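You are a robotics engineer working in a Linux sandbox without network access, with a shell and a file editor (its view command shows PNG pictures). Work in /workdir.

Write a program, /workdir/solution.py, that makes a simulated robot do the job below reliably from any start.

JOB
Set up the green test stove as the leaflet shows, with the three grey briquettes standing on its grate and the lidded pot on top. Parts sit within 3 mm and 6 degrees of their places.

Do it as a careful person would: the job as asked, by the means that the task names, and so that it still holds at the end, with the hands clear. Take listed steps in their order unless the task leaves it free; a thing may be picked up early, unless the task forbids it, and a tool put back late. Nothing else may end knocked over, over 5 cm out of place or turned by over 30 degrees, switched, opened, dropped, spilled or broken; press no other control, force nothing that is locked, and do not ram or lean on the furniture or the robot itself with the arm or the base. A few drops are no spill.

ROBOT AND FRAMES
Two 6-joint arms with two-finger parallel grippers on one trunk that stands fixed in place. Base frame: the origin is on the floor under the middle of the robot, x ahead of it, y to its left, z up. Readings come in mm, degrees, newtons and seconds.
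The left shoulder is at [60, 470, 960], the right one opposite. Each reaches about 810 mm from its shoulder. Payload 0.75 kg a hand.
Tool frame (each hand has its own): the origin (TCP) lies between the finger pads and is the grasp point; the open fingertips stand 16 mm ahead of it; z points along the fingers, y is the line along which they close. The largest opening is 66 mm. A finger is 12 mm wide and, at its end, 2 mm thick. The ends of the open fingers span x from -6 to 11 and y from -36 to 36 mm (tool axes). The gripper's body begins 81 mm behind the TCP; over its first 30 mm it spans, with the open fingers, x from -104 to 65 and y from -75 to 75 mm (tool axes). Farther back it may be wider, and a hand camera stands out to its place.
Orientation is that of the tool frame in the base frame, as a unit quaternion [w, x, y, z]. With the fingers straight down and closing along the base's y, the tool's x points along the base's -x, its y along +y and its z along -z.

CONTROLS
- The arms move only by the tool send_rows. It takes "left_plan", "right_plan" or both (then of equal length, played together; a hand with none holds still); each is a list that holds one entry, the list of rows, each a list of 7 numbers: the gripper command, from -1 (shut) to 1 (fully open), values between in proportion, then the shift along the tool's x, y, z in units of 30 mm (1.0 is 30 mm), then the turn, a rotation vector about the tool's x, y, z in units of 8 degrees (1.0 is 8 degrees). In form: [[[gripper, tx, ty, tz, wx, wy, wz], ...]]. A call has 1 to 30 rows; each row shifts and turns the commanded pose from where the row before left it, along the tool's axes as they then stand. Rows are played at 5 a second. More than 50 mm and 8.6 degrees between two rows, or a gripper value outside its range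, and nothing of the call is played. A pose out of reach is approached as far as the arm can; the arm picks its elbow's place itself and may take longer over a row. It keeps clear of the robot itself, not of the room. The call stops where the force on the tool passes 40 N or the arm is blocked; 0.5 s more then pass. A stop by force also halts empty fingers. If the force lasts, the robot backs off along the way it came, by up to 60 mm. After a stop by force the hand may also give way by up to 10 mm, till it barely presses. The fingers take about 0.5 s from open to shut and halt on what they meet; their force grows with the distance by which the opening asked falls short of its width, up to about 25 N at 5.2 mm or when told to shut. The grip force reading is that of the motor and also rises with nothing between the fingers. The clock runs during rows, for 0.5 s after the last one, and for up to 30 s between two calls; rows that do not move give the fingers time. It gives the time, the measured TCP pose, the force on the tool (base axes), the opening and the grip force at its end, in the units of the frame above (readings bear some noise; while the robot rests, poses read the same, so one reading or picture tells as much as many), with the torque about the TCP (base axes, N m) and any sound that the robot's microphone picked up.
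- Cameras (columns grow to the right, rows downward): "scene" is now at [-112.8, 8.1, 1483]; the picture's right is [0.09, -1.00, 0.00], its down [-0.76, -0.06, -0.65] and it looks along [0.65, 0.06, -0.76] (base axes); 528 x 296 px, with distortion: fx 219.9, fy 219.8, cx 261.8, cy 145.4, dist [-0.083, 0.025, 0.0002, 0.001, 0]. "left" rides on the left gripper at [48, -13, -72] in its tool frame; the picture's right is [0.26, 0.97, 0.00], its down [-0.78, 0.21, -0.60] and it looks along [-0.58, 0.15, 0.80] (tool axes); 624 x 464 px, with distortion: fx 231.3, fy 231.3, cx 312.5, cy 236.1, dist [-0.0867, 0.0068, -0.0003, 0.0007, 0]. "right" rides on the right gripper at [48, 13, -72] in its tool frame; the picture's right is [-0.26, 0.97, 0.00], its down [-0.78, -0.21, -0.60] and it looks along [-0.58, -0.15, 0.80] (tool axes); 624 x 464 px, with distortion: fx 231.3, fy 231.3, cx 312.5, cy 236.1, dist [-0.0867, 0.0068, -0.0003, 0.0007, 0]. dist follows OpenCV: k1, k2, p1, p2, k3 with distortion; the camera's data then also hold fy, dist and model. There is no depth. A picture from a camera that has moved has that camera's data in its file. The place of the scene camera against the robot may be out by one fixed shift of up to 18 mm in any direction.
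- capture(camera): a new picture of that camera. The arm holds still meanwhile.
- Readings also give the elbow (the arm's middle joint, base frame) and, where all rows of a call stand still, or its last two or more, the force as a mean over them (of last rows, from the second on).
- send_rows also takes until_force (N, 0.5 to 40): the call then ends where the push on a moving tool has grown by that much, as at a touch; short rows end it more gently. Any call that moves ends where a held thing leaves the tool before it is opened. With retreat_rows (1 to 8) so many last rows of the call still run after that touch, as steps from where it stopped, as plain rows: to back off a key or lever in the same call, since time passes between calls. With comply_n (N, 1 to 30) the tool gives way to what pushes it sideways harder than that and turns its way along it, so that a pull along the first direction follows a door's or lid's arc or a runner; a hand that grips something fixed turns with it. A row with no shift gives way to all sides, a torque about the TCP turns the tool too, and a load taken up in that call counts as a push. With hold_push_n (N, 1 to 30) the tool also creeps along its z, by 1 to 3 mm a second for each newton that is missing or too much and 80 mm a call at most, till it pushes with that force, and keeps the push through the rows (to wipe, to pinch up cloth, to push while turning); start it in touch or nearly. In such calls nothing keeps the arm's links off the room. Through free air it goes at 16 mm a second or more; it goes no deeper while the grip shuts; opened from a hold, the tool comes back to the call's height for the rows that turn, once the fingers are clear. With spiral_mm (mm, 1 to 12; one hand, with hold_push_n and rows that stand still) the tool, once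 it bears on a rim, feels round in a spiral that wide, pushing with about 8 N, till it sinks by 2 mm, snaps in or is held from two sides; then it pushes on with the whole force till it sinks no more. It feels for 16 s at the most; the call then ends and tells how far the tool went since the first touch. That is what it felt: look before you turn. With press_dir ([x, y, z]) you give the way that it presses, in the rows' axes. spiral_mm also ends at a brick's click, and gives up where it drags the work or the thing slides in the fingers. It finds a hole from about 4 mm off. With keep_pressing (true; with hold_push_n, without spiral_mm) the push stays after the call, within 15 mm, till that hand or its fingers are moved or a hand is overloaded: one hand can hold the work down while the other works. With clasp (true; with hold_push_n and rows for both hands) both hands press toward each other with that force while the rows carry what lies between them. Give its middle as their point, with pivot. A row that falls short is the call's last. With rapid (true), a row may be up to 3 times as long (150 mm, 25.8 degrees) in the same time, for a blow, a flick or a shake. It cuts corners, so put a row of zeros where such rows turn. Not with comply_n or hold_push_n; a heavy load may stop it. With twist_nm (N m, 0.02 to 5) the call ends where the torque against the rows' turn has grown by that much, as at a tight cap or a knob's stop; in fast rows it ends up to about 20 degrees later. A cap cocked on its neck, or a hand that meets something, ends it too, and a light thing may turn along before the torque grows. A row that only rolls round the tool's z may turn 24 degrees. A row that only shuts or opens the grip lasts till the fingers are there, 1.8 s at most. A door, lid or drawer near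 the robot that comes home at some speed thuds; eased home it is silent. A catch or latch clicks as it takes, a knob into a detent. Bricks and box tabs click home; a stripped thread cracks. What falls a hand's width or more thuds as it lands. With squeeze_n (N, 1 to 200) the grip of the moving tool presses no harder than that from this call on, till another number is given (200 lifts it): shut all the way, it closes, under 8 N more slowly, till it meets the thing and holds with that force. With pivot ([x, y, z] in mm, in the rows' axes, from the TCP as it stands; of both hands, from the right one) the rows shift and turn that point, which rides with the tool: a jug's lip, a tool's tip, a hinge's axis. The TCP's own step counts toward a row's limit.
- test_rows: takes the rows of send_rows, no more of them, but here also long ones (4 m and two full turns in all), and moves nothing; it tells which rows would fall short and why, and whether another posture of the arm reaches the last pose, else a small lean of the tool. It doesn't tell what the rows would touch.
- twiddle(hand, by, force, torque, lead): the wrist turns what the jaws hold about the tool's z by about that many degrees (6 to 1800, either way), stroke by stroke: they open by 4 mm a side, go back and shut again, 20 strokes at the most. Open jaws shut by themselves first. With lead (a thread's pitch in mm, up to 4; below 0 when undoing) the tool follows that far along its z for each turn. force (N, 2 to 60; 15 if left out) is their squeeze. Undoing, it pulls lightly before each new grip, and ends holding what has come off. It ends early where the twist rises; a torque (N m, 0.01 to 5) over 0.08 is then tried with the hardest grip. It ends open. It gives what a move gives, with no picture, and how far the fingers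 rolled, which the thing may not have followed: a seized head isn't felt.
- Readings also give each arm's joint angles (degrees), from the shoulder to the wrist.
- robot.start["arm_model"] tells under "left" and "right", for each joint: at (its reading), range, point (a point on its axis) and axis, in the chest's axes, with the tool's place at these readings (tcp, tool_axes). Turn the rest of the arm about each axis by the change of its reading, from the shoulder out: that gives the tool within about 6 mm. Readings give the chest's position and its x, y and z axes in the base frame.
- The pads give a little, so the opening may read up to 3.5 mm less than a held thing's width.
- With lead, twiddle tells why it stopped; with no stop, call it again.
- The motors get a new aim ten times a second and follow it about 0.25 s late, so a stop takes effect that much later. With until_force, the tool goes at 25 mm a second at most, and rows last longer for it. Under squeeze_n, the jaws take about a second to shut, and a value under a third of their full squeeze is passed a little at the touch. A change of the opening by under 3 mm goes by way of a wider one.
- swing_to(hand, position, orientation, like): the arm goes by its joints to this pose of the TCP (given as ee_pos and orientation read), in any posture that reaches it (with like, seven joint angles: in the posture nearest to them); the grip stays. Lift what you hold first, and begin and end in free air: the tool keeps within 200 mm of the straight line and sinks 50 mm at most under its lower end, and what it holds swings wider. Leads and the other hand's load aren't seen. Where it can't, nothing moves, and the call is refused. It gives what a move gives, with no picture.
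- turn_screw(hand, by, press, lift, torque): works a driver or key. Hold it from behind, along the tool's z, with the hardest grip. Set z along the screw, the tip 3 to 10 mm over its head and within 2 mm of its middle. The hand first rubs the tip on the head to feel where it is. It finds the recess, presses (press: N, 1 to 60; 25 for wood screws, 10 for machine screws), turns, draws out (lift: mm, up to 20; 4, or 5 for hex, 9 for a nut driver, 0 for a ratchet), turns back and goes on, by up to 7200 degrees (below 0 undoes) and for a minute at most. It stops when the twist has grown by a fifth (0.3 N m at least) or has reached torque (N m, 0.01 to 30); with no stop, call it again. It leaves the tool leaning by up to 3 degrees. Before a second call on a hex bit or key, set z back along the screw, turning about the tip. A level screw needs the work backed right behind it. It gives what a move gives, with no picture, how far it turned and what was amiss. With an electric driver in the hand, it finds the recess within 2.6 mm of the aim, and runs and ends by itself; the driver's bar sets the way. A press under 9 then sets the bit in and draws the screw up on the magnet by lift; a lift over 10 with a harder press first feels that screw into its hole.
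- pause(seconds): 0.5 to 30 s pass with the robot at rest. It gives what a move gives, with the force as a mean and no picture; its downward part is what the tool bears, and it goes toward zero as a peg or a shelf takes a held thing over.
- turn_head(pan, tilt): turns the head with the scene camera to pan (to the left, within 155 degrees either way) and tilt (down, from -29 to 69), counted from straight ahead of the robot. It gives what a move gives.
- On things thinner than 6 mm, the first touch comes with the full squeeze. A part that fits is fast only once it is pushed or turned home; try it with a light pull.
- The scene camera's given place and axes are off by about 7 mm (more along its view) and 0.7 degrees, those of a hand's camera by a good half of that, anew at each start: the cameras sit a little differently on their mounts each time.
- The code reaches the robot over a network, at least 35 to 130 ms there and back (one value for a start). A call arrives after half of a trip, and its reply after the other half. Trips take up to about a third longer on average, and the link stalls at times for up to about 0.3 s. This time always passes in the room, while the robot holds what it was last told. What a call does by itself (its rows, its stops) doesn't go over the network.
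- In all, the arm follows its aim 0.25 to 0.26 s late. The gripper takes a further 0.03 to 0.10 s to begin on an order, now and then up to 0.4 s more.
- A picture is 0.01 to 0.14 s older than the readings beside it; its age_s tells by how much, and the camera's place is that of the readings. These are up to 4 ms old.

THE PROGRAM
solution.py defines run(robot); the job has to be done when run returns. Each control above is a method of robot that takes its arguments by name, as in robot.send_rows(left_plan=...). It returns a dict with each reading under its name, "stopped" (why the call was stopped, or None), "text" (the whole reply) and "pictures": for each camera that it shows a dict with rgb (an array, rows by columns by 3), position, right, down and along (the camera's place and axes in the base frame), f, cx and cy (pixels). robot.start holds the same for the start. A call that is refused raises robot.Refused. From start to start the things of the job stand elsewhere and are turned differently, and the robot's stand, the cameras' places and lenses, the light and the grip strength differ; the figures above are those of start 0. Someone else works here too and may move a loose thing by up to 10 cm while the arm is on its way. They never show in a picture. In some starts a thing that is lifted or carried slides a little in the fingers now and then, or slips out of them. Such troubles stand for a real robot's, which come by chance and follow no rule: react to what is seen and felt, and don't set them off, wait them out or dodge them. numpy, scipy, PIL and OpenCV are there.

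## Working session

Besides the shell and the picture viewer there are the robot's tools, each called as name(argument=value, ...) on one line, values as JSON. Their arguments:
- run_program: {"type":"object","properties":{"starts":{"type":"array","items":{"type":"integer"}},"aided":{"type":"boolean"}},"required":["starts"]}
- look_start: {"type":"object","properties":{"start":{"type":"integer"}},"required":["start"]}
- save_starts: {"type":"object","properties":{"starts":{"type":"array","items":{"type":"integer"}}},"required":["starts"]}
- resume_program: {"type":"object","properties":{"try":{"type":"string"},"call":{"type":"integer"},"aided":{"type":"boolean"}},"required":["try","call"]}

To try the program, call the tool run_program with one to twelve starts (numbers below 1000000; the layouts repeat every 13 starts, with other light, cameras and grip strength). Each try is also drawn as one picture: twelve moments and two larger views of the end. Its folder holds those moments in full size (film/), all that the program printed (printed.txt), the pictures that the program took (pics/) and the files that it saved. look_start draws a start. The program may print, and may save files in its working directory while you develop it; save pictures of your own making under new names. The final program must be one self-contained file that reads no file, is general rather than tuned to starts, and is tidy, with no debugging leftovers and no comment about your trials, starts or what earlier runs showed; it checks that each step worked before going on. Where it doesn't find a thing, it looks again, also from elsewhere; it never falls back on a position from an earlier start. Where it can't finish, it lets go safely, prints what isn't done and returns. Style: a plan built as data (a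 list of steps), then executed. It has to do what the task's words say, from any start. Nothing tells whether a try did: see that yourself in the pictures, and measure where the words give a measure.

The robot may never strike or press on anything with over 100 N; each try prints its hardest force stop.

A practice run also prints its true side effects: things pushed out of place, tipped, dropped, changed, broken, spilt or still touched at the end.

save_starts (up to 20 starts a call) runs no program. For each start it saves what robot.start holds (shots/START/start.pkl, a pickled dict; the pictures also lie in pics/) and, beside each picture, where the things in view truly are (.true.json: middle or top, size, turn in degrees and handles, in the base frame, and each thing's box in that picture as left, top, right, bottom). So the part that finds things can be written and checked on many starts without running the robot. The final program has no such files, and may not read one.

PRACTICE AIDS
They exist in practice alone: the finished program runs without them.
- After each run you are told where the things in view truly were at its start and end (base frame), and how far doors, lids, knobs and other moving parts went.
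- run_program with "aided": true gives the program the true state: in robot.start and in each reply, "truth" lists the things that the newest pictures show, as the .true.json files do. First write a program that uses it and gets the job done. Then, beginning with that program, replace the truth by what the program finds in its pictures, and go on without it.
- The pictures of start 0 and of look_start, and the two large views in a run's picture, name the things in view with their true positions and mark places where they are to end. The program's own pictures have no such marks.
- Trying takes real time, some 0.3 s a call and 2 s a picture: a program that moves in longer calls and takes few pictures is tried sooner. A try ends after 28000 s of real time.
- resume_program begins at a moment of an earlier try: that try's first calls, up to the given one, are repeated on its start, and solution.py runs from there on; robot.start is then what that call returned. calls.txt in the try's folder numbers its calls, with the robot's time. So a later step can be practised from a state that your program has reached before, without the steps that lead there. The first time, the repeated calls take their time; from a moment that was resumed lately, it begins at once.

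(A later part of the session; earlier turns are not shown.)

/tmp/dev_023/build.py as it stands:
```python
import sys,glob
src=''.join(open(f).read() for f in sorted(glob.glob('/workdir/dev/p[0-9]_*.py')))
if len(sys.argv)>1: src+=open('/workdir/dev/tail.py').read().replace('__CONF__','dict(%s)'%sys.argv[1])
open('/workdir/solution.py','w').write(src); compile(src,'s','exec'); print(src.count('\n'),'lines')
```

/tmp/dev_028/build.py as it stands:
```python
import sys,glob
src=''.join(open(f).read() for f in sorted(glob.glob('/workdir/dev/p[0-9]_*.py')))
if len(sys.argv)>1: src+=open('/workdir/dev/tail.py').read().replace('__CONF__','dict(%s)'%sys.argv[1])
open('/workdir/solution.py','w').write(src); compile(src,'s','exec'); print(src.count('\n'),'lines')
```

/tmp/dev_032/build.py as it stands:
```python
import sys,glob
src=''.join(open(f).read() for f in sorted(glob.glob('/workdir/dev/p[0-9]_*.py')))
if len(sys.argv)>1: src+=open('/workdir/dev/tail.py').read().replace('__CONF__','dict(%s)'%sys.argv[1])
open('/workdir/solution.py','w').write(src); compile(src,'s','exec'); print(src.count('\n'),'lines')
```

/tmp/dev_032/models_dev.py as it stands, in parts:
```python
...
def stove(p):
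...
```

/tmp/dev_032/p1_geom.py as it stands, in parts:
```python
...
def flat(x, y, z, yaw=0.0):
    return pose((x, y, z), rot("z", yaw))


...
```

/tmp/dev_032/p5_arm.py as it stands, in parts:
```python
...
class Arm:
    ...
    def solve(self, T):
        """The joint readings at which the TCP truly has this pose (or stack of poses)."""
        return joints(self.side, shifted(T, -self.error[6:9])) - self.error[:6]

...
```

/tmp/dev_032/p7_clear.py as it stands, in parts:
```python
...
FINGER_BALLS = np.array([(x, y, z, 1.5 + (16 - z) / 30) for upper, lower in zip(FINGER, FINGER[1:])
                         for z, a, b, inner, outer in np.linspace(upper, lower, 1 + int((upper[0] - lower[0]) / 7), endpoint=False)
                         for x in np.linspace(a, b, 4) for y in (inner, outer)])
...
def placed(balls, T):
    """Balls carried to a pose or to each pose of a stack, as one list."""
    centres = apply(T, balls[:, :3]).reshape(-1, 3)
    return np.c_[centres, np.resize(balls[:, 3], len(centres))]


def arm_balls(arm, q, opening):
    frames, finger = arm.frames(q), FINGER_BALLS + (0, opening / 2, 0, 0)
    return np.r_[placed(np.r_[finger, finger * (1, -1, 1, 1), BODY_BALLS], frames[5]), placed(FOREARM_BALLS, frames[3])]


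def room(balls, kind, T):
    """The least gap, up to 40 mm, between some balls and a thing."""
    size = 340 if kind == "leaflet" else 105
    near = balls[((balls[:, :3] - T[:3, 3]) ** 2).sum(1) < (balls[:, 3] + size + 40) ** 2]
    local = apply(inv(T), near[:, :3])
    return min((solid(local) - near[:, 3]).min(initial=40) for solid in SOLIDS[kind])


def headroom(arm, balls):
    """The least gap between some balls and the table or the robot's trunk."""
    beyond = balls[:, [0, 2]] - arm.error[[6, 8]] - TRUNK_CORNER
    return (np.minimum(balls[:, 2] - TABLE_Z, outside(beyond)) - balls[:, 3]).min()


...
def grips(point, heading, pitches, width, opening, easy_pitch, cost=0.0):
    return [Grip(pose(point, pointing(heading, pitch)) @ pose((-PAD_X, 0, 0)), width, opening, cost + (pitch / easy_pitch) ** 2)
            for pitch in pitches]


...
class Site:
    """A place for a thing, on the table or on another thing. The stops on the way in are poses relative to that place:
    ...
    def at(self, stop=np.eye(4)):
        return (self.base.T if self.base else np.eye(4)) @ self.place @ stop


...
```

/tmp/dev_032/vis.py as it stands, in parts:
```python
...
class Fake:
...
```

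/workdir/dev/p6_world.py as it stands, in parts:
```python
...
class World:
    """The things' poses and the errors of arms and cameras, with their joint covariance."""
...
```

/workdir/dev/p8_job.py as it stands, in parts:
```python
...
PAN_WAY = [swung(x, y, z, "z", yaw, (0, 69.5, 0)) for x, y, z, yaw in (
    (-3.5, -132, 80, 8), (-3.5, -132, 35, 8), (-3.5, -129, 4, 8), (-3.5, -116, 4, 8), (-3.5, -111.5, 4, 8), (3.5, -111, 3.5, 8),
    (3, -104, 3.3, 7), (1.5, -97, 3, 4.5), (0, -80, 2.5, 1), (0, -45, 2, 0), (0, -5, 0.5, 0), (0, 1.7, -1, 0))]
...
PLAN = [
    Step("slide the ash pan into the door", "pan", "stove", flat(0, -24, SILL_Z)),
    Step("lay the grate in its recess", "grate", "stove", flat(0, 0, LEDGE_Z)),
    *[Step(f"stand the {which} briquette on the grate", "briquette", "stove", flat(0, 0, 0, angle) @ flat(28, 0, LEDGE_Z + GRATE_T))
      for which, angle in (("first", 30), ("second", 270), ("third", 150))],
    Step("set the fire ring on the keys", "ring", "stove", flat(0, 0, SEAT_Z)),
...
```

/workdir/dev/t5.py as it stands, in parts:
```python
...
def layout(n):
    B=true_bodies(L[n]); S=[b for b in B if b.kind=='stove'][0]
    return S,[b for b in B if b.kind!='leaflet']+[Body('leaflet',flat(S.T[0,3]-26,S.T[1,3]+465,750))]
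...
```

```bash
cd /workdir; grep -n "STEP set the first pot rest" runs/032_start59/diag.txt; awk '/STEP set the first pot rest/{f=1} f' runs/032_start59/diag.txt | grep -v "aim \[" | cut -c1-190 | head -150
```

```text
227: 338  630 STEP set the first pot rest in its notch
 338  630 STEP set the first pot rest in its notch
 338  630 PICK rest [283.5 194.  749.8] left pitch 20 w 16 cost 4.4 to goal
 342  645   jaws 34 -> 33.7
 343  645   look left st69 le92 ri97 po66 br14! re94 re90 re86
 345  647   look left st72 re97 re88 re84
 348  652   jaws 0 -> 15.0
 349  652   look left st64 re94 re69 re86
 350  656   weight rest 7.7
 351  656   look left st75 le92 ri100 po71 br54 RE93 re94 re80 | slid [-0. -0.  0.  0.  0.  0.] tilt 0.2 true 0
 353  661   look left st76 le82 ri95 po76 br38! RE69 re85 re80 | slid [ 0.1  0.   0.  -0.   0.  -0. ] tilt 0.3 true 0 off [ 0.  -0.5 63.2]
 355  664   look left st60 le89 ri94 po79 br56 br78 RE73 re80 re81 | slid [ 0.1  0.   0.  -0.   0.  -0. ] tilt 8.1 true 8 off [ 1.1 -5.2 28.7]
 363  677   look left st72 le87 ri91 po78 gr57 br46 br64 RE93 re85 re82 | slid [-0.7 -0.4 -0.   0.5 -0.7  0.1] tilt 0.8 true 0 off [-2.5  0.5 -2.4]
 363  677   insert rest True [-2.5  0.5 -2.4]
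 365  680   jaws 26 -> 25.8
 367  683   look left st85 le57 ri87 po75 gr45! br72 br38! br41! re78 re85 re81
 367  683 PUT rest [ 1.9 -0.1  0.1] true [ 1.7 -0.3  0. ] tilt 0 fwd/left bel [1.9 0.1] true [1.7 0.3]
 367  683 STEP set the second pot rest in its notch
 367  683 PICK rest [375.5 268.9 749.4] left pitch 0 w 16 cost 3.6 to goal
 370  693   jaws 34 -> 34.0
 371  693   look left st57 le69 ri68 po91 re95 re84
 373  695   look left st64 le77 po81 re89 re76
 376  700   jaws 0 -> 15.0
 377  700   look left st59 le66 po89 re90 re77
 378  704 TROUBLE the rest slipped out
 378  704   again
 379  705 STOPPED stopped (left hand): the held thing left the tool; the commanded pose is no [110, 100]
 381  707   jaws 22 -> 22.1
 381  707 REGAIN rest [376.4 269.2 750. ]
 381  707 FORGET rest [376.4 269.2 750. ] 0.77 234
 384  713   jaws 66 -> 65.6
 385  713 TRUTH black pot rest [378.0, 231.0, 766.0] -7.0 tilt 81
 385  713   look left st76 le63 ri90 po93 br50 re71 re81
 388  725   look scene st81 le81 ri90 pa84 li97 po93 br36! br39! re80 re84
 388  725   found re(362,232,-1) missing ()
 388  725 PICK rest [361.9 232.5 750. ] left pitch 10 w 16 cost 2.2 to goal
 391  740   jaws 34 -> 33.7
 392  740   look left st73 le63 ri76 pa95 po94 re91 re52
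 394  742   look left st74 le55 pa75 po95 re93 re63
 397  748   jaws 0 -> 15.3
 398  748   look left st88 le61 po89 re87 re55
 399  751   weight rest 9.0
 400  751   look left st76 le64 ri80 pa90 po92 br90 re83 RE86 | slid [ 0.5  0.3  0.8 -1.7  9.1 -3.1] tilt 9.4 true 81
 402  755   look left st71 ri87 pa100 po97 br43! br69 RE40! | slid [-0. -0.  0. -0.  0. -0.] tilt 8.9 true 72 off [-0.3 -0.4 61.3]
 402  755 TROUBLE the rest is not where it was
 402  755   again
 405  765   look left st82 po70 re92 RE87 | slid [ 0.2  0.9  1.2 -3.3  6.7 -4.3] tilt 6.9 true 81 off [-1.8 -0.9 83.9]
 407  768   look left st82 ri84 po62 re91 RE70 | slid [ 0.2  0.9  1.2 -3.3  6.7 -4.3] tilt 0.2 true 74 off [-1.   0.2 45.3]
 409  770   look left st95 ri93 re93 RE67 | slid [ 0.2  0.9  1.2 -3.3  6.7 -4.3] tilt 0.3 true 74 off [-0.8 -0.9 16.9]
 413  776   look left st92 ri100 RE68 | slid [ 0.2  0.9  1.2 -3.3  6.7 -4.3] tilt 0.6 true 74 off [-1.6 -1.3  0.5]
 413  776   insert table True [-1.6 -1.3  0.5]
 415  779   jaws 26 -> 26.2
 417  781 TRUTH black pot rest [317.0, 194.0, 766.0] -92.0 tilt 81
 417  781   look left st80 po69 re93 re70
 417  781 PUT rest [ 2.5 -0.1  1.2] 
 417  781   again
 417  781 PICK rest [310.8 202.3 749.9] left pitch 0 w 16 cost 1.9 to goal
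 420  786   jaws 34 -> 34.3
 421  786   look left st71 pa100 po75 re79 re88 re70
 423  788   look left st69 pa100 po71 re61
 427  794   jaws 0 -> 15.3
 428  794   look left st79 re62
 429  798   weight rest 8.5
 430  798   look left st79 ri85 po76 re96 re78 RE61 | slid [ 0. -0. -0. -0.  0. -0.] tilt 0.3 true 81
 432  804   look left st68 ri87 pa96 po92 br57 re91 RE45 | slid [-0. -0. -0.  0. -0.  0.] tilt 0.2 true 81 off [-0.1 -1.2 61.7]
 434  807   look left st68 ri84 pa96 li93 po92 br46 br48 re85 re87 RE51 | slid [-0. -0. -0.  0.  0.  0.] tilt 8.0 true 81 off [-0.3 -6.4 29.6]
 439  816   insert rest False [-2.9 -2.5 16.5]
 441  818   look left st74 ri82 pa93 li93 po93 br39! re87 re86 RE65 | slid [ 1.5  0.9 -0.5 -1.3  3.2  0.5] tilt 10.0 true 84 off [ 1.1 -6.1 27.1]
 447  829   insert rest False [-3.5 -2.8 16.3]
 450  833   look left st69 ri82 pa100 li93 po95 br57 br0! re93 re90 RE52 | slid [ 1.5  0.9 -0.5 -1.3  3.2  0.5] tilt 8.2 true 84 off [-0.5 -4.5 28.9]
 454  840   insert rest False [-5.2 -0.8 15.5]
 456  843   look left st70 ri80 pa89 li96 po91 br61 br0! re90 re84 RE68 | slid [-1.2  1.2  1.2 -3.6 -3.3  1.8] tilt 12.0 true 86 off [-4.  -4.  26.8]
 459  850   insert rest False [-3.6 -2.8 14.4]
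 461  852   look left st73 ri82 pa92 li94 po90 br27! br66 re92 re91 RE65 | slid [-1.2  1.2  1.2 -3.6 -3.3  1.8] tilt 8.0 true 89 off [ 0.6 -5.6 28.9]
 467  862   insert rest False [-1.7 -5.7 14.2]
 468  864 TROUBLE the rest does not go in
 468  864 STEP set the fire ring on the keys
 469  866 REGAIN ring [444.7 106.  812.9]
 469  866 FORGET ring [444.7 106.  812.9] 0.82 115
 472  874   look scene st76 le82 pa87 li97 po93 gr23! br21! br27! br65 re73 re82
 474  877   look scene st76 le76 pa88 li99 po94 gr27! br41! br32! br67 re79 re85
 476  880   look scene st65 le73 pa84 li95 po95 gr33! br40! br32! br76 re69 re87
 478  884   look scene st75 le78 pa79 li98 po93 gr29! br42! br24! br69 re81 re88
 481  893   jaws 66 -> 66.0
 482  893   look right 
 484  898   look right st47 pa78 gr7! br45! br5! re73 re84
 486  902   look right st52 pa78 li92 gr5! br67 br42! br53 re78
 488  907 TRUTH charcoal briquette [866.0, -475.0, 901.0] 85.0 tilt 0
 488  907   look right li98 gr12! br17!
 490  912   look right st32! po79 gr17! br78 br39! br49 re72 re84
 492  916   look right st42! pa78 li98 gr0! br11!
 492  916 TROUBLE not found: ring
 492  916   again
 496  926   look scene st76 le79 pa91 li97 po91 gr22! br46 br32! br74 re73 re84
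 498  929   look scene st75 le76 pa81 li99 po96 gr30! br46 br30! br69 re81 re85
 500  933   look scene st64 le74 pa91 li96 po94 gr42! br44! br33! br71 re70 re85
 502  936   look scene st69 le78 pa88 li99 po91 gr24! br45! br26! br72 re73 re88
 504  943   look right 
 506  948   look right st42! pa71 gr3! br37! br2! re82 re92
 508  952   look right st56 pa79 li92 gr0! br65 br38! br56 re85
 510  958   look right li98 br17!
 512  963   look right st28! po78 gr8! br68 br38! br46 re76 re83
 514  967   look right st44! pa81 li98 gr0! br14!
 514  967 TROUBLE not found: ring
 514  967   again
 515  970 TROUBLE not found: ring
 515  970   again
 515  970 TROUBLE not found: ring
 515  970   again
 515  970 TROUBLE not found: ring
 515  970   again
 515  970 TROUBLE not found: ring
 515  970   again
 515  970 TROUBLE not found: ring
 515  970   again
 515  970 TROUBLE not found: ring
 515  970   again
 515  970 TROUBLE not found: ring
 515  970   again
 515  970 TROUBLE not found: ring
 515  970 TROUBLE could not set the fire ring on the keys
 518  981   look left le67 RE63 | slid [-1.2  1.2  1.2 -3.6 -3.2  1.8] tilt 0.4 true 89 off [ 7.4 -1.  86.4]
 520  984   look left le80 RE56 | slid [-1.2  1.2  1.2 -3.6 -3.2  1.9] tilt 0.1 true 90 off [ 2.  -0.5 43.8]
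 522  987   look left le87 RE48 | slid [-1.3  1.2  1.2 -3.6 -3.2  1.8] tilt 0.3 true 90 off [ 4.3 -0.5 15.9]
 528  996   look left le88 RE65 | slid [ 1.7  1.2  0.4 -3.7  0.8  0.9] tilt 3.5 true 89 off [-0.1 -0.  -0.6]
 528  996   insert table True [-0.1 -0.  -0.6]
 530  999   jaws 26 -> 26.2
 532 1001 TRUTH black pot rest [284.0, 506.0, 766.0] 58.0 tilt 81
 532 1001   look left le85 re69
 532 1001 PUT rest [ 0.6 -0.1  2.2] 
 533 1006 END 1557 s real, 164 s cpu
```

```bash
cd /workdir; head -120 runs/032_start63/diag.txt | cut -c1-170
```

```text
   7   18 NAMES ['stove leaflet']
   7   18   look scene 
   7   18   found st(399,45,-45) le(373,513,0) ri(421,-158,87) pa(300,-278,2) li(595,-155,0) po(661,140,171) gr(389,219,-0) br(455,-270,-0) br(470,-353,0) br(385,-343,0) 
   9   37   look left st93 le31! gr92 re95 re83 re83
  12   55   sure stove -44
  12   55   look right st86 ri92 pa83 li97 br82 br88 br88
  12   55 STEP slide the ash pan into the door
  13   62 PICK pan [ 298.8 -273.6  749.9] right pitch 15 w 13 cost 6.8 to goal
  15   66   sure ring 150
  15   66   look right st84 ri85 po84 re88 re82
  18   75   jaws 30 -> 29.9
  19   75 TRUTH clay fire ring [471.0, -104.0, 787.0] -90.0 tilt 0
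  19   75   look right st81 ri12! pa68 li75 br80 br89 br89 re85
  21   78   look right st76 ri4! pa78 li66 br100 br83 br90 re67
  25   84   jaws 0 -> 13.2
  26   84   look right st68 pa88 br69 br88 br80
  27   88   weight pan 6.0
  28   88   look right st72 ri6! PA65 li86 br78 br86 br93 | slid [-0.5 -0.  -0.3 -0.2 -0.3 -0.1] tilt 0.5 true 0
  30   94   look right ri8! PA64 br87 re69 | slid [-0.5 -0.  -0.3 -0.2 -0.3 -0.1] tilt 0.1 true 1 off [   7.  -130.3   80.4]
  30   94 FORGET ring [ 417.7 -155.7  750.3] 0.08 155
  30   94 TROUBLE the ring is not where it was
  30   94   again
  35  106   look scene st83 le85 li66 po82 gr97 br100 br97 br91 re93 re91 re87
  35  106   found ri(465,-110,89) missing ()
  38  117   look right PA73 li86 br78 re69 ri85 | slid [ 0. -0.  0.  0.  0.  0.] tilt 0.4 true 1 off [   6.6 -132.9   79.9]
  40  120   look right st83 PA76 li100 br76 ri87 | slid [ 0. -0. -0.  0. -0.  0.] tilt 0.1 true 0 off [   6.6 -131.7   35.2]
  42  122   look right st84 PA73 li84 br89 ri58 | slid [ 0. -0. -0.  0. -0.  0.] tilt 0.2 true 0 off [   6.6 -128.     5.1]
  47  130     aim [   6.2 -115.3    4. ] at [   5.7 -114.7    4.6] q [ 26. 114.]
  48  131     aim [   6.2 -110.8    4. ] at [   6.1 -110.9    4.7] q [ 27. 113.]
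  49  133     aim [  13.2 -110.3    3.5] at [  10.3 -111.     3.5] q [ 27. 114.]
  50  135     aim [  11.5 -103.5    3.3] at [   9.4 -104.1    4.2] q [ 27. 112.]
  51  136     aim [  7.  -96.8   3. ] at [  5.5 -96.    3.4] q [ 29. 109.]
  52  139     aim [  1.2 -80.    2.5] at [  1.5 -78.9   3.2] q [ 31. 104.]
  53  142     aim [ -0. -45.   2.] at [ -0.1 -43.6   4. ] q [36. 95.]
  54  145     aim [-0.  -5.   0.5] at [-0.6 -6.   1.7] q [42. 84.]
  55  147     aim [-0.   1.7 -1. ] at [-1.2 -2.6  0.8] q [42. 82.]
  56  147 TRUTH green stove body [402.0, 53.0, 785.0] -45.0 tilt 0
  56  147   look right st74 PA24! po65 re72 re89 re92 ri82 | slid [ 0.  -0.   0.   0.1  0.   0. ] tilt 0.6 true 0 off [-0.7 -2.3  1. ]
  56  147   insert pan True [-0.7 -2.3  1. ]
  58  153   look right st78 PA85 li84 br90 | slid [-2.7 -1.5  1.  -0.4 -1.5 -0. ] tilt 1.6 true 1 off [   8.2 -125.8    3.2]
  63  161     aim [   6.5 -114.2    5.8] at [   6.7 -113.8    6.2] q [ 26. 113.]
  64  163     aim [   6.5 -109.7    5.8] at [   7.  -109.6    5.3] q [ 27. 112.]
  65  164     aim [  13.5 -109.2    5.3] at [  11.3 -108.9    5. ] q [ 26. 113.]
  66  166     aim [  11.8 -102.3    5.1] at [  10.2 -102.6    4.2] q [ 27. 110.]
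  67  168     aim [  7.3 -95.6   4.8] at [  6.1 -95.9   3.4] q [ 29. 108.]
  68  170     aim [  1.5 -78.8   4.3] at [  1.2 -77.9   4.6] q [ 31. 103.]
  69  173     aim [  0.3 -43.8   3.8] at [  0.1 -43.2   4.2] q [36. 94.]
  70  176     aim [ 0.3 -3.8  2.3] at [-0.2 -2.4  3.4] q [42. 82.]
  71  178     aim [0.3 2.9 0.8] at [ 0.9 -1.1  0.6] q [43. 80.]
  72  178   look right st72 PA52 po96 re70 re92 re91 ri76 | slid [-2.7 -1.5  1.  -0.4 -1.5 -0. ] tilt 0.8 true 1 off [ 0.8 -1.2  0.9]
  72  178   insert pan True [ 0.8 -1.2  0.9]
  74  181   jaws 24 -> 24.2
  76  183   sure pot 174
  76  183   look right st83 pa68 po85 re83 re88 re85 ri92
  76  183 PUT pan [4.4 0.3 0.6] true [6.4 1.  1. ] tilt 0 fwd/left bel [-4.4  0.2] true [-6.4  0.6]
  76  183   again
  76  183 REGAIN pan [378.3  26.2 755.4]
  81  202   sure ring 30
  81  202   look left st81 pa97 li91 po72 gr95 br80 br72 ri95
  81  202 PICK pan [377.7  26.3 755.5] right pitch 15 w 13 cost 6.9 to goal
  87  222   jaws 66 -> 66.0
  88  222   look right st83 pa70 po86 re69 re97 re84 ri88
  91  226   jaws 30 -> 29.9
  92  226   look right st86 pa67 po89 re81 re86 re85 ri88
  94  230   look right st81 pa61 po83 re88 re90 re86 ri95
  98  236   jaws 0 -> 13.2
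  99  236   look right st86 pa47 po82 re72 re92 re89 ri85
 101  243   look right PA77 li88 br85 re74 ri78 | slid [ 0.1 -0.8  0.1  0.4  0.4  0.5] tilt 0.5 true 1
 103  246   look right PA73 li83 br78 re70 ri77 | slid [ 0.1 -0.8  0.1  0.4  0.4  0.5] tilt 0.1 true 1 off [   6.1 -131.    79.5]
 105  248   look right st75 PA80 li86 br84 ri83 | slid [ 0.1 -0.8  0.1  0.4  0.4  0.5] tilt 0.3 true 1 off [   6.7 -132.1   33.2]
 107  251   look right st83 PA83 li81 br93 ri65 | slid [ 0.1 -0.8  0.1  0.5  0.4  0.5] tilt 0.1 true 1 off [   6.5 -127.6    4. ]
 112  258     aim [   6.2 -115.3    4. ] at [   6.2 -115.1    3.9] q [ 26. 114.]
 113  259     aim [   6.2 -110.8    4. ] at [   6.  -110.4    4.2] q [ 27. 113.]
 114  261     aim [  13.2 -110.3    3.5] at [  10.6 -110.1    4.2] q [ 27. 114.]
 115  262     aim [  11.5 -103.5    3.3] at [   8.9 -104.4    3.1] q [ 28. 112.]
 116  264     aim [  7.  -96.8   3. ] at [  5.  -95.9   3.9] q [ 29. 109.]
 117  266     aim [  1.2 -80.    2.5] at [  1.  -79.4   3.1] q [ 31. 105.]
 118  269     aim [ -0. -45.   2.] at [ -1.1 -44.5   2.8] q [36. 95.]
 119  273     aim [-0.  -5.   0.5] at [-2.1 -4.7  1.9] q [42. 84.]
 120  274     aim [-0.   1.7 -1. ] at [-2.5 -1.8  0.9] q [43. 82.]
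 121  274 TRUTH green stove body [404.0, 56.0, 785.0] -45.0 tilt 0
 121  274   look right st71 PA35! po68 re73 re85 re90 ri89 | slid [ 0.1 -0.8  0.1  0.4  0.4  0.5] tilt 0.7 true 0 off [-2.2 -2.   1.1]
 121  274   insert pan True [-2.2 -2.   1.1]
 124  282   look right st64 PA80 li74 br93 ri89 | slid [-0.1 -1.2 -0.5  0.6 -0.3  0.9] tilt 0.6 true 0 off [   8.  -127.3    6.3]
 126  286     aim [   7.3 -114.3    5.8] at [   7.2 -114.4    5.8] q [ 26. 113.]
 127  287     aim [   7.3 -109.8    5.8] at [   6.9 -109.8    5. ] q [ 27. 112.]
 128  289     aim [  14.3 -109.3    5.3] at [  11.6 -109.6    5.2] q [ 27. 113.]
 129  291     aim [  12.6 -102.5    5.1] at [   9.3 -103.2    5.4] q [ 28. 111.]
 130  292     aim [  8.  -95.8   4.8] at [  5.8 -96.    4.7] q [ 29. 109.]
 131  295     aim [  2.3 -79.    4.3] at [  1.2 -78.1   5. ] q [ 31. 104.]
 132  298     aim [  1.1 -44.    3.8] at [ -0.4 -43.    5.4] q [36. 94.]
 133  301     aim [ 1.1 -4.   2.3] at [-1.1 -2.3  4.5] q [42. 83.]
 134  303     aim [1.1 2.7 0.8] at [-2.3 -1.9  2. ] q [43. 81.]
 135  303   look right st67 PA27! po81 re75 re85 re91 ri75 | slid [ 0.  0. -0. -0.  0. -0.] tilt 1.1 true 1 off [-2.8 -1.9  1.3]
 135  303   insert pan True [-2.8 -1.9  1.3]
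 138  310   look right st70 PA79 li80 br90 ri67 | slid [-0.3 -1.2 -0.7  0.6 -0.4  0.8] tilt 0.7 true 0 off [  10.3 -125.4    3.7]
 141  316     aim [   8.7 -113.3    2.2] at [   8.7 -113.9    1.7] q [ 27. 113.]
 142  317     aim [   8.7 -108.8    2.2] at [   8.9 -114.    -1.4] q [ 28. 113.]
 142  317   insert pan False [   8.9 -114.    -1.4]
 144  319   look right st70 PA56 li82 br75 ri69 | slid [ 0.  0.  0. -0.  0. -0.] tilt 0.6 true 0 off [   7.7 -127.6    1.1]
 147  324     aim [   8.7 -113.3    4. ] at [   8.6 -113.1    3.9] q [ 27. 113.]
 148  326     aim [   8.7 -108.8    4. ] at [   9.9 -109.4    3.9] q [ 27. 112.]
 149  328     aim [  15.7 -108.3    3.5] at [  15.7 -108.5    3.7] q [ 27. 113.]
 150  329     aim [  14.  -101.5    3.3] at [  14.5 -108.1   -1.4] q [ 28. 111.]
 150  329   insert pan False [  14.5 -108.1   -1.4]
 153  334   look right st73 PA74 li82 br91 ri86 | slid [-0.7 -1.6 -1.3  0.8 -1.3  1.1] tilt 1.6 true 1 off [  10.8 -125.7    8.9]
 157  340     aim [   8.7 -113.3    7.6] at [   8.3 -113.9    7.6] q [ 27. 112.]
 158  341     aim [   8.7 -108.8    7.6] at [   9.  -108.9    7.5] q [ 27. 111.]
 159  343     aim [  15.7 -108.3    7.1] at [  11.7 -108.7    7.7] q [ 27. 111.]
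 160  344     aim [  14.  -101.5    6.9] at [  10.3 -102.1    7.3] q [ 28. 109.]
 161  346     aim [  9.5 -94.8   6.6] at [  7.  -94.4   8.1] q [ 29. 107.]
 162  349     aim [  3.7 -78.    6.1] at [  2.2 -77.1   7.1] q [ 32. 102.]
 163  352     aim [  2.5 -43.    5.6] at [  0.9 -42.6   6.9] q [36. 93.]
 164  355     aim [ 2.5 -3.   4.1] at [-0.4 -2.8  4.8] q [43. 81.]
 165  357     aim [2.5 3.7 2.6] at [-1.4 -0.5  4. ] q [44. 79.]
 166  357 TRUTH green stove body [406.0, 58.0, 786.0] -46.0 tilt 0
 166  357   look right st70 PA33! po94 re74 re94 re94 ri79 | slid [ 0.  0.  0. -0.  0. -0.] tilt 2.4 true 2 off [-3.2 -3.7  2.8]
 166  357   insert pan False [-3.2 -3.7  2.8]
 167  363 TROUBLE the pan does not go in
 167  363   again
```

```bash
cd /workdir; cat dev/s8.py; python3 dev/s8.py 028,032 pan
```

```text
# s8.py runs kinds: insertion offsets by grip
import glob,re,sys,numpy as np,collections
R=collections.defaultdict(list)
for run in sys.argv[1].split(','):
  for f in sorted(glob.glob('runs/%s_*/diag.txt'%run)):
    for l in open(f):
        w=l.split()
        if len(w)>3 and w[2]=='PICK': tag=re.findall(r'(left|right) pitch',l)[0][0].upper()+re.findall(r'pitch (\d+)',l)[0]+'w'+re.findall(r' w (\d+)',l)[0]; ins=[]
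        if len(w)>3 and w[2]=='insert' and w[3]!='table': v=np.array(re.findall(r'\[(.*?)\]',l)[0].split(),float); ins.append('%.1f'%np.hypot(*v[:2]) if w[4]=='True' else 'x')
        if len(w)>3 and w[2]=='PUT' and 'fwd' in l: R[w[3]].append((tag,f.split('start')[1][:-9],ins,re.findall(r'true \[ ?([-\d.]+)',l)[0]))
for k in sys.argv[2:]: print(k,' | '.join('%s #%s %s >%s'%(t,s,','.join(i),e) for t,s,i,e in sorted(R[k])))
pan R15w13 #42 1.8 >2. | R15w13 #45 0.5 >2. | R15w13 #50 2.1,1.5 >3.2 | R15w13 #55 2.0,2.1,0.4 >2.3 | R15w13 #63 2.4,1.4 >6.4 | R20w13 #39 2.2,1.7 >1. | R20w13 #40 1.4 >2.2 | R20w13 #41 0.9 >2. | R20w13 #43 1.2 >1.5 | R20w13 #44 x,1.9 >1.5 | R20w13 #46 x,x,x,0.6 >1.5 | R20w13 #48 x,1.1 >1.5 | R20w13 #52 0.7 >2. | R20w13 #53 2.6,1.0 >1.5 | R20w13 #54 1.3 >2. | R20w13 #56 1.7 >1. | R20w13 #57 1.9 >2.2 | R20w13 #58 0.6 >2. | R20w13 #59 2.1,0.9 >1.5 | R20w13 #62 x,0.9 >1.5 | R25w13 #51 1.5 >2.3 | R25w13 #64 1.5 >1. | R30w13 #47 1.0 >1.5 | R30w13 #60 0.2 >2.3
```

```bash
cd /workdir; cat dev/t10.py; grep -n "FINGER" dev/p2_parts.py dev/p1_geom.py | head; cat dev/p2_parts.py
```

```text
exec(open('dev/t5.py').read().split("if __name__")[0])
def span(m,B):
    qs=[]
    for site,placing in ((Site(m.thing.T),False),(m.site,True)):
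        v=Visit(m.arm,m.thing,site,B,placing,[m.grip])
        k=v.best_turn(0,np.inf); qs.append(v.q[0,k])
    return '[%.0f|%.0f,%.0f]'%(qs[0][:,2].min(),qs[1][:,2].min(),max(qs[0][:,1].max(),qs[1][:,1].max()))
exec(sys.argv[1])
for n in (map(int,sys.argv[2:]) if sys.argv[2:] else sorted(L)):
    W=World(Fake(st)); S,B=layout(n); o=''; t=time.time()
    for step in PLAN:
      for att in range(5):
        if any(b.step is step for b in B): break
        site=Site(step.place,[b for b in B if b.kind==step.base][0],step); C=[b for b in B if b.kind==step.kind and not b.step]
        try: m=Planner(W.arms,B,bare_of(S,B)).next_move(C,site)
        except Trouble: o+=' %s:NONE'%step.kind[:2]; C[0].T=site.at(); C[0].step=step; break
        o+=' %s:%s%.0f/%.0f%s'%(m.thing.kind[:2],m.arm.side[0].upper(),tilt_of(m.grip.T@np.diag([1,1,-1,1])),m.cost,'e' if m.thing.kind in('rest','pot') and m.grip.width>25 else '')+span(m,B)+('' if m.site.step else '>(%.0f,%.0f)'%tuple(m.site.at()[:2,3]))
        m.thing.T=m.site.at(); m.thing.step=m.site.step
    print(n,o,'%.0fs'%(time.time()-t))
dev/p2_parts.py:64:FINGER = [(16, -1, 8.8, 0, 1.9), (-39, -21.2, 19.7, 5.6, 26.4), (-49.4, -21.7, 29.3, 6.3, 25),
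dev/p2_parts.py:68:def finger_solids(opening, sections=FINGER):


# ---------------------------------------------------------------- the parts (origin: middle of the underside)

TABLE, IRON, WOOD, PAPER = (235, 85, 40), (62, 68, 74), (220, 190, 145), (230, 240, 230)
SHADOWED = (0, 0, 0)             # stands for a face whose shade cannot be foretold
THIRDS = (90, 210, 330)          # keys and notches; the stove's door lies at 270 degrees
DOOR_X, SILL_Z, DOOR_Z, LEDGE_Z, SEAT_Z, RIM_Z = 35.5, 5.0, 40.0, 50.5, 62.5, 68.3
RING_MID, RING_H, NOTCH_Z = 60.4, 75.0, 65.0
GRATE_T, CROTCH_Z, REST_H, POT_H, LIP_Z, RIDGE_X = 6.0, 11.7, 40.0, 60.0, 8.0, 58.0


def stove_mesh():
    green, olive, shade = (72, 112, 84), (110, 125, 80), (45, 80, 55)
    floor = lathe([(0, 0), (75, 0), (75, SILL_Z), (0, SILL_Z)], [olive, olive, SHADOWED, olive])
    top = lathe([(46, DOOR_Z), (75, DOOR_Z), (75, RIM_Z), (66.8, RIM_Z), (66.8, SEAT_Z), (53.4, SEAT_Z), (53.4, LEDGE_Z), (46, LEDGE_Z)],
                [SHADOWED, olive, green, shade, green, shade, (60, 98, 72), (52, 88, 62)])
    keys = [prism([(-8, SEAT_Z), (8, SEAT_Z), (5.2, 71.2), (-5.2, 71.2)], 55, 67, IRON, flat(0, 0, 0, a - 90)) for a in THIRDS]
    walls, jamb = [], math.degrees(math.acos(DOOR_X / 75))
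    for first, last in ((-jamb, jamb), (180 - jamb, 180 + jamb), (37.5, 142.5)):
        angles = np.radians([last, *[a for a in np.arange(262.5, -90, -7.5) if first < a < last], first])
        walls.append(sweep([[(75 * math.cos(a), 75 * math.sin(a), z) for a in angles] for z in (SILL_Z, DOOR_Z)],
                           [olive] * (len(angles) - 1) + [SHADOWED], False))
    return Mesh(floor, top, *walls, *keys)


def ring_mesh():
    colours = [(330, 185, 135), (330, 185, 135), (235, 165, 125), (290, 170, 120)]
    return Mesh(*[lathe([(55.6, low), (65.3, low), (65.3, high), (55.6, high)], colours, (a + first, a + last), 8.3)
                  for a in THIRDS for low, high, first, last in ((0, RING_H, 8.2, 111.8), (8, NOTCH_Z, -8.2, 8.2))])


def pot_mesh():
    wall = lathe([(0, 0), (56.6, 0), (56.8, POT_H), (55.2, POT_H), (55.2, 4), (0, 4)],
                 [(300, 130, 100), (330, 150, 120), (150, 160, 170), (190, 200, 215), (185, 205, 215), (185, 205, 215)])
    return Mesh(wall, *[block(56, 76.5, -15, 15, 41, 48.5, (50, 54, 58), flat(0, 0, 0, a)) for a in (0, 180)], gloss=0.9)


def pan_mesh():
    steel = (205, 230, 240)
    corners = ((1, -38, -1), (1, 69.5, 1), (-1, 69.5, 1), (-1, -38, -1))
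    wall = [[(sx * (34 - d), y - sy * d, z) for d, z in ((0, 0), (0, 28.3), (2, 28.3), (2, 0))] for sx, y, sy in corners]
    return Mesh(sweep(wall, [(270, 170, 160), (215, 235, 245), (230, 260, 280), steel], True),
                block(-32, 32, -36, 67.5, 0, 2, steel), block(-6.3, 6.3, -70, -38, 8, 26, WOOD), rough=0.8)


MESH = {
    "stove": stove_mesh(),
    "ring": ring_mesh(),
    "pot": pot_mesh(),
    "pan": pan_mesh(),
    "grate": Mesh(lathe([(0, 0), (52, 0), (52, GRATE_T), (0, GRATE_T)], IRON),
                  lathe([(0, GRATE_T), (6.2, GRATE_T), (6.2, 47.3), (0, 47.3)], IRON, step=22.5)),
    "briquette": Mesh(lathe([(0, 0), (12.3, 0), (18.1, 6.3), (18.5, 60), (16.2, 64.2), (0, 65.8)], (75, 80, 88), step=15), rough=1.5),
    "rest": Mesh(prism([(-12.7, CROTCH_Z), (12.7, CROTCH_Z), (19.2, REST_H), (-19.2, REST_H)], -7.9, 7.9, IRON),
                 block(-13, -7, -7.9, 7.9, 0, CROTCH_Z, IRON), block(7, 13, -7.9, 7.9, 0, CROTCH_Z, IRON)),
    "lid": Mesh(lathe([(0, 0), (53, 0), (53, LIP_Z), (59, LIP_Z), (59, 9), (0, 16.5)], (190, 210, 230)),
                lathe([(0, 15.5), (8.2, 15.5), (12.1, 34), (9.1, 37), (0, 37)], (55, 60, 66), step=22.5)),
    "leaflet": Mesh(prism([(-96.5, 0), (-93, 0), (RIDGE_X + 3.5, 265), (RIDGE_X, 265)], -210, 210, PAPER),
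                    block(-93, 96.5, -210, 210, 0, 3, PAPER), rough=2.0),
}

# A finger's cross-sections, in tool axes: z, x from, x to, inner y, outer y.
FINGER = [(16, -1, 8.8, 0, 1.9), (-39, -21.2, 19.7, 5.6, 26.4), (-49.4, -21.7, 29.3, 6.3, 25),
          (-56, -23.6, 23.5, 6.8, 28), (-58, -16.5, 20, 7, 28), (-81, -16.5, 20, 7.5, 28)]


def finger_solids(opening, sections=FINGER):
    return [sweep([[(x, side * (opening / 2 + y), z) for x, y in ((a, i), (b, i), (b, o), (a, o))][::side]
                   for z, a, b, i, o in sections], (45, 42, 44), False) for side in (1, -1)]


def finger_mesh(opening, sections):
    return Mesh(*finger_solids(opening, sections))


def hand_mesh(opening):
    return Mesh(*finger_solids(opening), block(-60, 15, -75, 75, -110, -80, IRON))
```

```bash
cd /workdir; cat dev/t5.py; cat > dev/t12.py <<'E'
exec(open('dev/t5.py').read().split("if __name__")[0])
W=World(Fake(st))
for n in (11,3,6,0):
    S,B=layout(n); stove=[b for b in B if b.kind=='stove'][0]; pan=[b for b in B if b.kind=='pan'][0]
    site=Site(PLAN[0].place,stove,PLAN[0]); arm=W.arms[1]
    for y in (-60,-63):
      o=''
      for p in (10,15,20,25,30):
        g=grips((0,y,23),90,[p],12.6,30,45)[0]
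        wall=site.at(flat(0,-1.5,0))@g.T
        fb=np.r_[FINGER_BALLS+(0,6.3,0,0)]*(1,1,1,0); fb=np.r_[fb,fb*(1,-1,1,1)]
        r0=room(placed(fb,wall),'stove',stove.T)
        h=headroom(arm,arm_balls(arm,arm.solve(site.at(np.array(PAN_WAY[:4]))@g.T),24))
        hp=headroom(arm,arm_balls(arm,arm.solve(pan.T@g.T),30))
        o+=' | p%d fingers-stove %.1f trunk %.0f pick %.0f'%(p,r0,h,hp)
      print(n,y,o)
E
OMP_NUM_THREADS=1 python3 dev/build.py "" && python3 dev/t12.py
```

```text
exec(open('dev/vis.py').read())
L=pickle.load(open('dev/layouts.pkl','rb')); st=pickle.load(open(glob.glob('runs/013_start13/log.pkl')[0],'rb'))[1]
def layout(n):
    B=true_bodies(L[n]); S=[b for b in B if b.kind=='stove'][0]
    return S,[b for b in B if b.kind!='leaflet']+[Body('leaflet',flat(S.T[0,3]-26,S.T[1,3]+465,750))]
def bare_of(S,B):
    x,y=S.T[:2,3]; m=(FIELD[...,0]>x-200)&(FIELD[...,1]>y-450)&(FIELD[...,0]<x+330)&(np.linalg.norm(FIELD-(x+197,y-63),axis=2)>90)
    if not hasattr(S,'foot'): W=World(Fake(st)); W.things=layout(n)[1]; S.foot=W.footing()
    return np.minimum(S.foot,CELL*cv2.distanceTransform(m.astype(np.uint8),cv2.DIST_L2,5))
if __name__=='__main__':
  for n in (map(int,sys.argv[1:]) if sys.argv[1:] else sorted(L)):
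    W=World(Fake(st)); S,B=layout(n); o=''; t=time.time()
    for step in PLAN:
      for att in range(5):
        if any(b.step is step for b in B): break
        site=Site(step.place,[b for b in B if b.kind==step.base][0],step); C=[b for b in B if b.kind==step.kind and not b.step]
        try: m=Planner(W.arms,B,bare_of(S,B)).next_move(C,site)
        except Trouble: o+=' %s:NONE'%step.kind[:2]; C[0].T=site.at(); C[0].step=step; break
        o+=' %s:%s%.0f/%.0f%s'%(m.thing.kind[:2],m.arm.side[0].upper(),tilt_of(m.grip.T@np.diag([1,1,-1,1])),m.cost,'e' if m.thing.kind in('rest','pot') and m.grip.width>25 else '')+('' if m.site.step else '>(%.0f,%.0f)'%tuple(m.site.at()[:2,3]))
        m.thing.T=m.site.at(); m.thing.step=m.site.step
    print(n,o,'%.0fs'%(time.time()-t))
1961 lines
11 -60  | p10 fingers-stove -3.9 trunk 12 pick 5 | p15 fingers-stove -0.8 trunk 6 pick 4 | p20 fingers-stove 2.0 trunk 0 pick 4 | p25 fingers-stove 0.8 trunk -6 pick 4 | p30 fingers-stove -0.3 trunk -10 pick 4
11 -63  | p10 fingers-stove -0.9 trunk 11 pick 5 | p15 fingers-stove 2.2 trunk 5 pick 4 | p20 fingers-stove 5.0 trunk -1 pick 4 | p25 fingers-stove 3.8 trunk -7 pick 4 | p30 fingers-stove 2.7 trunk -12 pick 4
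3 -60  | p10 fingers-stove -3.9 trunk 12 pick 5 | p15 fingers-stove -0.8 trunk 6 pick 4 | p20 fingers-stove 2.0 trunk 0 pick 4 | p25 fingers-stove 0.8 trunk -6 pick 4 | p30 fingers-stove -0.3 trunk -10 pick 4
3 -63  | p10 fingers-stove -0.9 trunk 11 pick 5 | p15 fingers-stove 2.2 trunk 5 pick 4 | p20 fingers-stove 5.0 trunk -1 pick 4 | p25 fingers-stove 3.8 trunk -7 pick 4 | p30 fingers-stove 2.7 trunk -12 pick 4
6 -60  | p10 fingers-stove -3.9 trunk 12 pick 5 | p15 fingers-stove -0.8 trunk 6 pick 4 | p20 fingers-stove 2.0 trunk 0 pick 4 | p25 fingers-stove 0.8 trunk -6 pick 4 | p30 fingers-stove -0.3 trunk -10 pick 4
6 -63  | p10 fingers-stove -0.9 trunk 11 pick 5 | p15 fingers-stove 2.2 trunk 5 pick 4 | p20 fingers-stove 5.0 trunk -1 pick 4 | p25 fingers-stove 3.8 trunk -7 pick 4 | p30 fingers-stove 2.7 trunk -12 pick 4
0 -60  | p10 fingers-stove -3.9 trunk 14 pick 5 | p15 fingers-stove -0.8 trunk 13 pick 4 | p20 fingers-stove 2.0 trunk 13 pick 4 | p25 fingers-stove 0.8 trunk 13 pick 4 | p30 fingers-stove -0.3 trunk 13 pick 4
0 -63  | p10 fingers-stove -0.9 trunk 14 pick 5 | p15 fingers-stove 2.2 trunk 13 pick 4 | p20 fingers-stove 5.0 trunk 13 pick 4 | p25 fingers-stove 3.8 trunk 13 pick 4 | p30 fingers-stove 2.7 trunk 13 pick 4
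```

```bash
cd /workdir; for f in runs/028_*/diag.txt runs/032_*/diag.txt; do s=${f#runs/}; echo -n "${s%/diag.txt} "; grep -E "insert pan|PUT pan.*fwd" $f | head -4 | sed -E 's/^ *[0-9]+ +[0-9]+ +//; s/insert pan//; s/PUT pan.*bel/bel/' | tr -s ' ' | tr '\n' ' '; echo; done
```

```text
028_start39  True [-0.8 -2. 1.3]  True [ 0.2 -1.7 0.2] bel [ 0.3 -0.1] true [-0.8 0.7] 
028_start40  True [-0.8 -1.2 1.9] bel [-0. 1.8] true [-0.8 2.1] 
028_start41  True [-0.2 -0.9 1.3] bel [0.2 0.5] true [-1.5 1.4] 
028_start42  False [ 5.9 -122.8 -0.6]  True [-0.4 -2.3 2.5]  False [ 6.2 -122.1 -3.4]  True [-0.9 -3.3 2.5] 
028_start43  True [ 1.1 -0.5 1.8] bel [ 0.5 -0.7] true [-1.5 0. ] 
028_start44  False [ 5.4 -121.4 -0.6]  True [-0.8 -1.7 0.7] bel [ 0.4 -0.4] true [-1.5 0. ] 
028_start45  True [-0.5 -0.2 2.5] bel [-0.1 1.9] true [-1.5 1.4] 
028_start46  False [ 5.3 -120.6 0.5]  False [ 5.9 -120.5 0.7]  False [ 5.9 -120.9 -1.6]  True [-0.2 -0.6 2.2] 
028_start47  True [ 0.4 -0.9 1. ] bel [ 0.9 -0.2] true [-1.5 -0. ] 
028_start48  False [ 6. -121.9 -2. ]  True [ 0.9 -0.6 1.6] bel [ 0. -0.1] true [-1.5 -0. ] 
028_start50  True [ 0.1 -2.1 1.5]  True [-0.5 -1.4 4.2] bel [-1.3 0.5] true [-2.9 1.3] 
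028_start51  True [ 0.5 -1.4 0.9] bel [ 0.4 -1.3] true [-2.1 -0.8] 
032_start52  True [-0.4 -0.6 2.3] bel [0.4 0.7] true [-1.5 1.4] 
032_start53  True [-0.3 -2.6 0.6]  True [-0.1 -1. 1.3] bel [ 0.4 -0.4] true [-1.5 0. ] 
032_start54  True [ 1. -0.8 1.2] bel [-0.5 -1.5] true [-1.5 -1.4] 
032_start55  True [-1.2 -1.6 1.3]  True [-1.4 -1.6 1.6]  True [-0.3 0.2 0.5] bel [0.6 0.5] true [-2.2 0.7] 
032_start56  True [ 1.5 -0.8 0.5] bel [ 0.5 -1.6] true [-0.8 -0.7] 
032_start57  True [-0.6 -1.8 1. ] bel [0.1 1.6] true [-0.8 2.1] 
032_start58  True [-0.6 0. 1.5] bel [0.3 1. ] true [-1.5 1.4] 
032_start59  True [ 0.7 -2. 0.6]  True [ 0. -0.9 1.3] bel [ 0.6 -0.6] true [-1.5 0. ] 
032_start60  True [0.1 0.2 0.7] bel [-0.1 -0.3] true [-2.2 0.7] 
032_start62  False [ 5.7 -120.4 0.3]  True [ 0.9 -0.1 1.2] bel [ 0.7 -0.7] true [-1.5 -0. ] 
032_start63  True [-0.7 -2.3 1. ]  True [ 0.8 -1.2 0.9] bel [-4.4 0.2] true [-6.4 0.6]  True [-2.2 -2. 1.1] 
032_start64  True [-0.2 -1.5 1.1] bel [0.4 0.2] true [-0.7 0.7] 
```

```bash
cd /workdir; for f in runs/028_*/diag.txt runs/032_*/diag.txt; do s=${f#runs/}; echo -n "${s%/diag.txt} "; grep -E "PICK (pot|lid).*goal|insert (pot|lid)|PUT (pot|lid).*fwd" $f | tail -7| sed -E 's/^ *[0-9]+ +[0-9]+ +//; s/insert (pot|lid)//; s/PUT (pot|lid).*bel/bel/; s/PICK (pot|lid) \[.*\] (left|right) pitch ([0-9]+) w ([0-9]+).*/\1:\2\3w\4/' | tr -s ' ' | tr '\n' ' '; echo; done | grep pot
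```

```text
028_start40 pot:left20w2  True [ 0.8 0.1 -1.6] bel [ 1.2 -0.9] true [0. 0.] lid:right50w22  True [-1.7 0.4 0.3] bel [0.5 1.2] true [0.4 1.4] 
028_start42 pot:left10w2  True [-0. 0. -0.2] bel [ 0.4 -1.2] true [ 0.3 -1.4] lid:right50w22  True [-0. 2.1 -0.1] bel [ 1.2 -0.9] true [ 0.5 -0.8] 
028_start45 pot:left0w2  True [ 0.8 -0.6 -0.3] bel [ 0.6 -1.6] true [ 1.1 -1.7] lid:right60w22  True [-0.6 1. -1.7] bel [0.8 0.8] true [1.4 0. ] 
028_start50 pot:left10w2  True [3. 0.9 0.1]  True [-0.2 0.1 0.6] bel [ 0.5 -1.1] true [ 0.8 -1.2] lid:right40w22  True [-0.2 0.2 0.5] bel [ 0.8 -0.3] true [ 0.5 -0.9] 
032_start52 pot:left35w2  True [ 0.9 -0.3 -0.7] bel [ 0.4 -0.3] true [0. 0.] lid:right50w22  True [0.7 0.4 0.9] bel [ 0. -0.9] true [ 0.5 -0.9] 
032_start54 pot:left30w2  True [ 0.2 -0.5 1.5] bel [ 0.6 -0.3] true [ 1.7 -1.4] lid:left20w22  True [ 0.9 -0.5 0.3] bel [ 0.8 -0.4] true [-0. 1.4] 
032_start56 pot:left55w2  True [1.1 1.5 1.1]  True [ 0.5 -0.7 -0.1] bel [0.8 0. ] true [1.7 1.1] lid:right50w22  True [0.1 1.6 0.3] bel [1.3 0.1] true [0.7 0.7] 
032_start58 pot:left0w2  True [1.2 0.5 0.3]  True [ 0.4 -0.8 1. ] bel [ 0.3 -1.3] true [ 0.6 -0.8] lid:left0w22  True [ 0.9 -0.5 0.3] bel [ 1. -0.4] true [ 1.4 -1.4] 
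032_start60  True [ 0.5 -2.3 3.2] pot:left10w2  True [ 0.7 -0.6 0.5] bel [ 0.7 -0.7] true [ 0.8 -0.5] lid:left20w22  True [-0.1 -0.8 -0.2] bel [-0.2 -0.8] true [-0.7 -2.1] 
```

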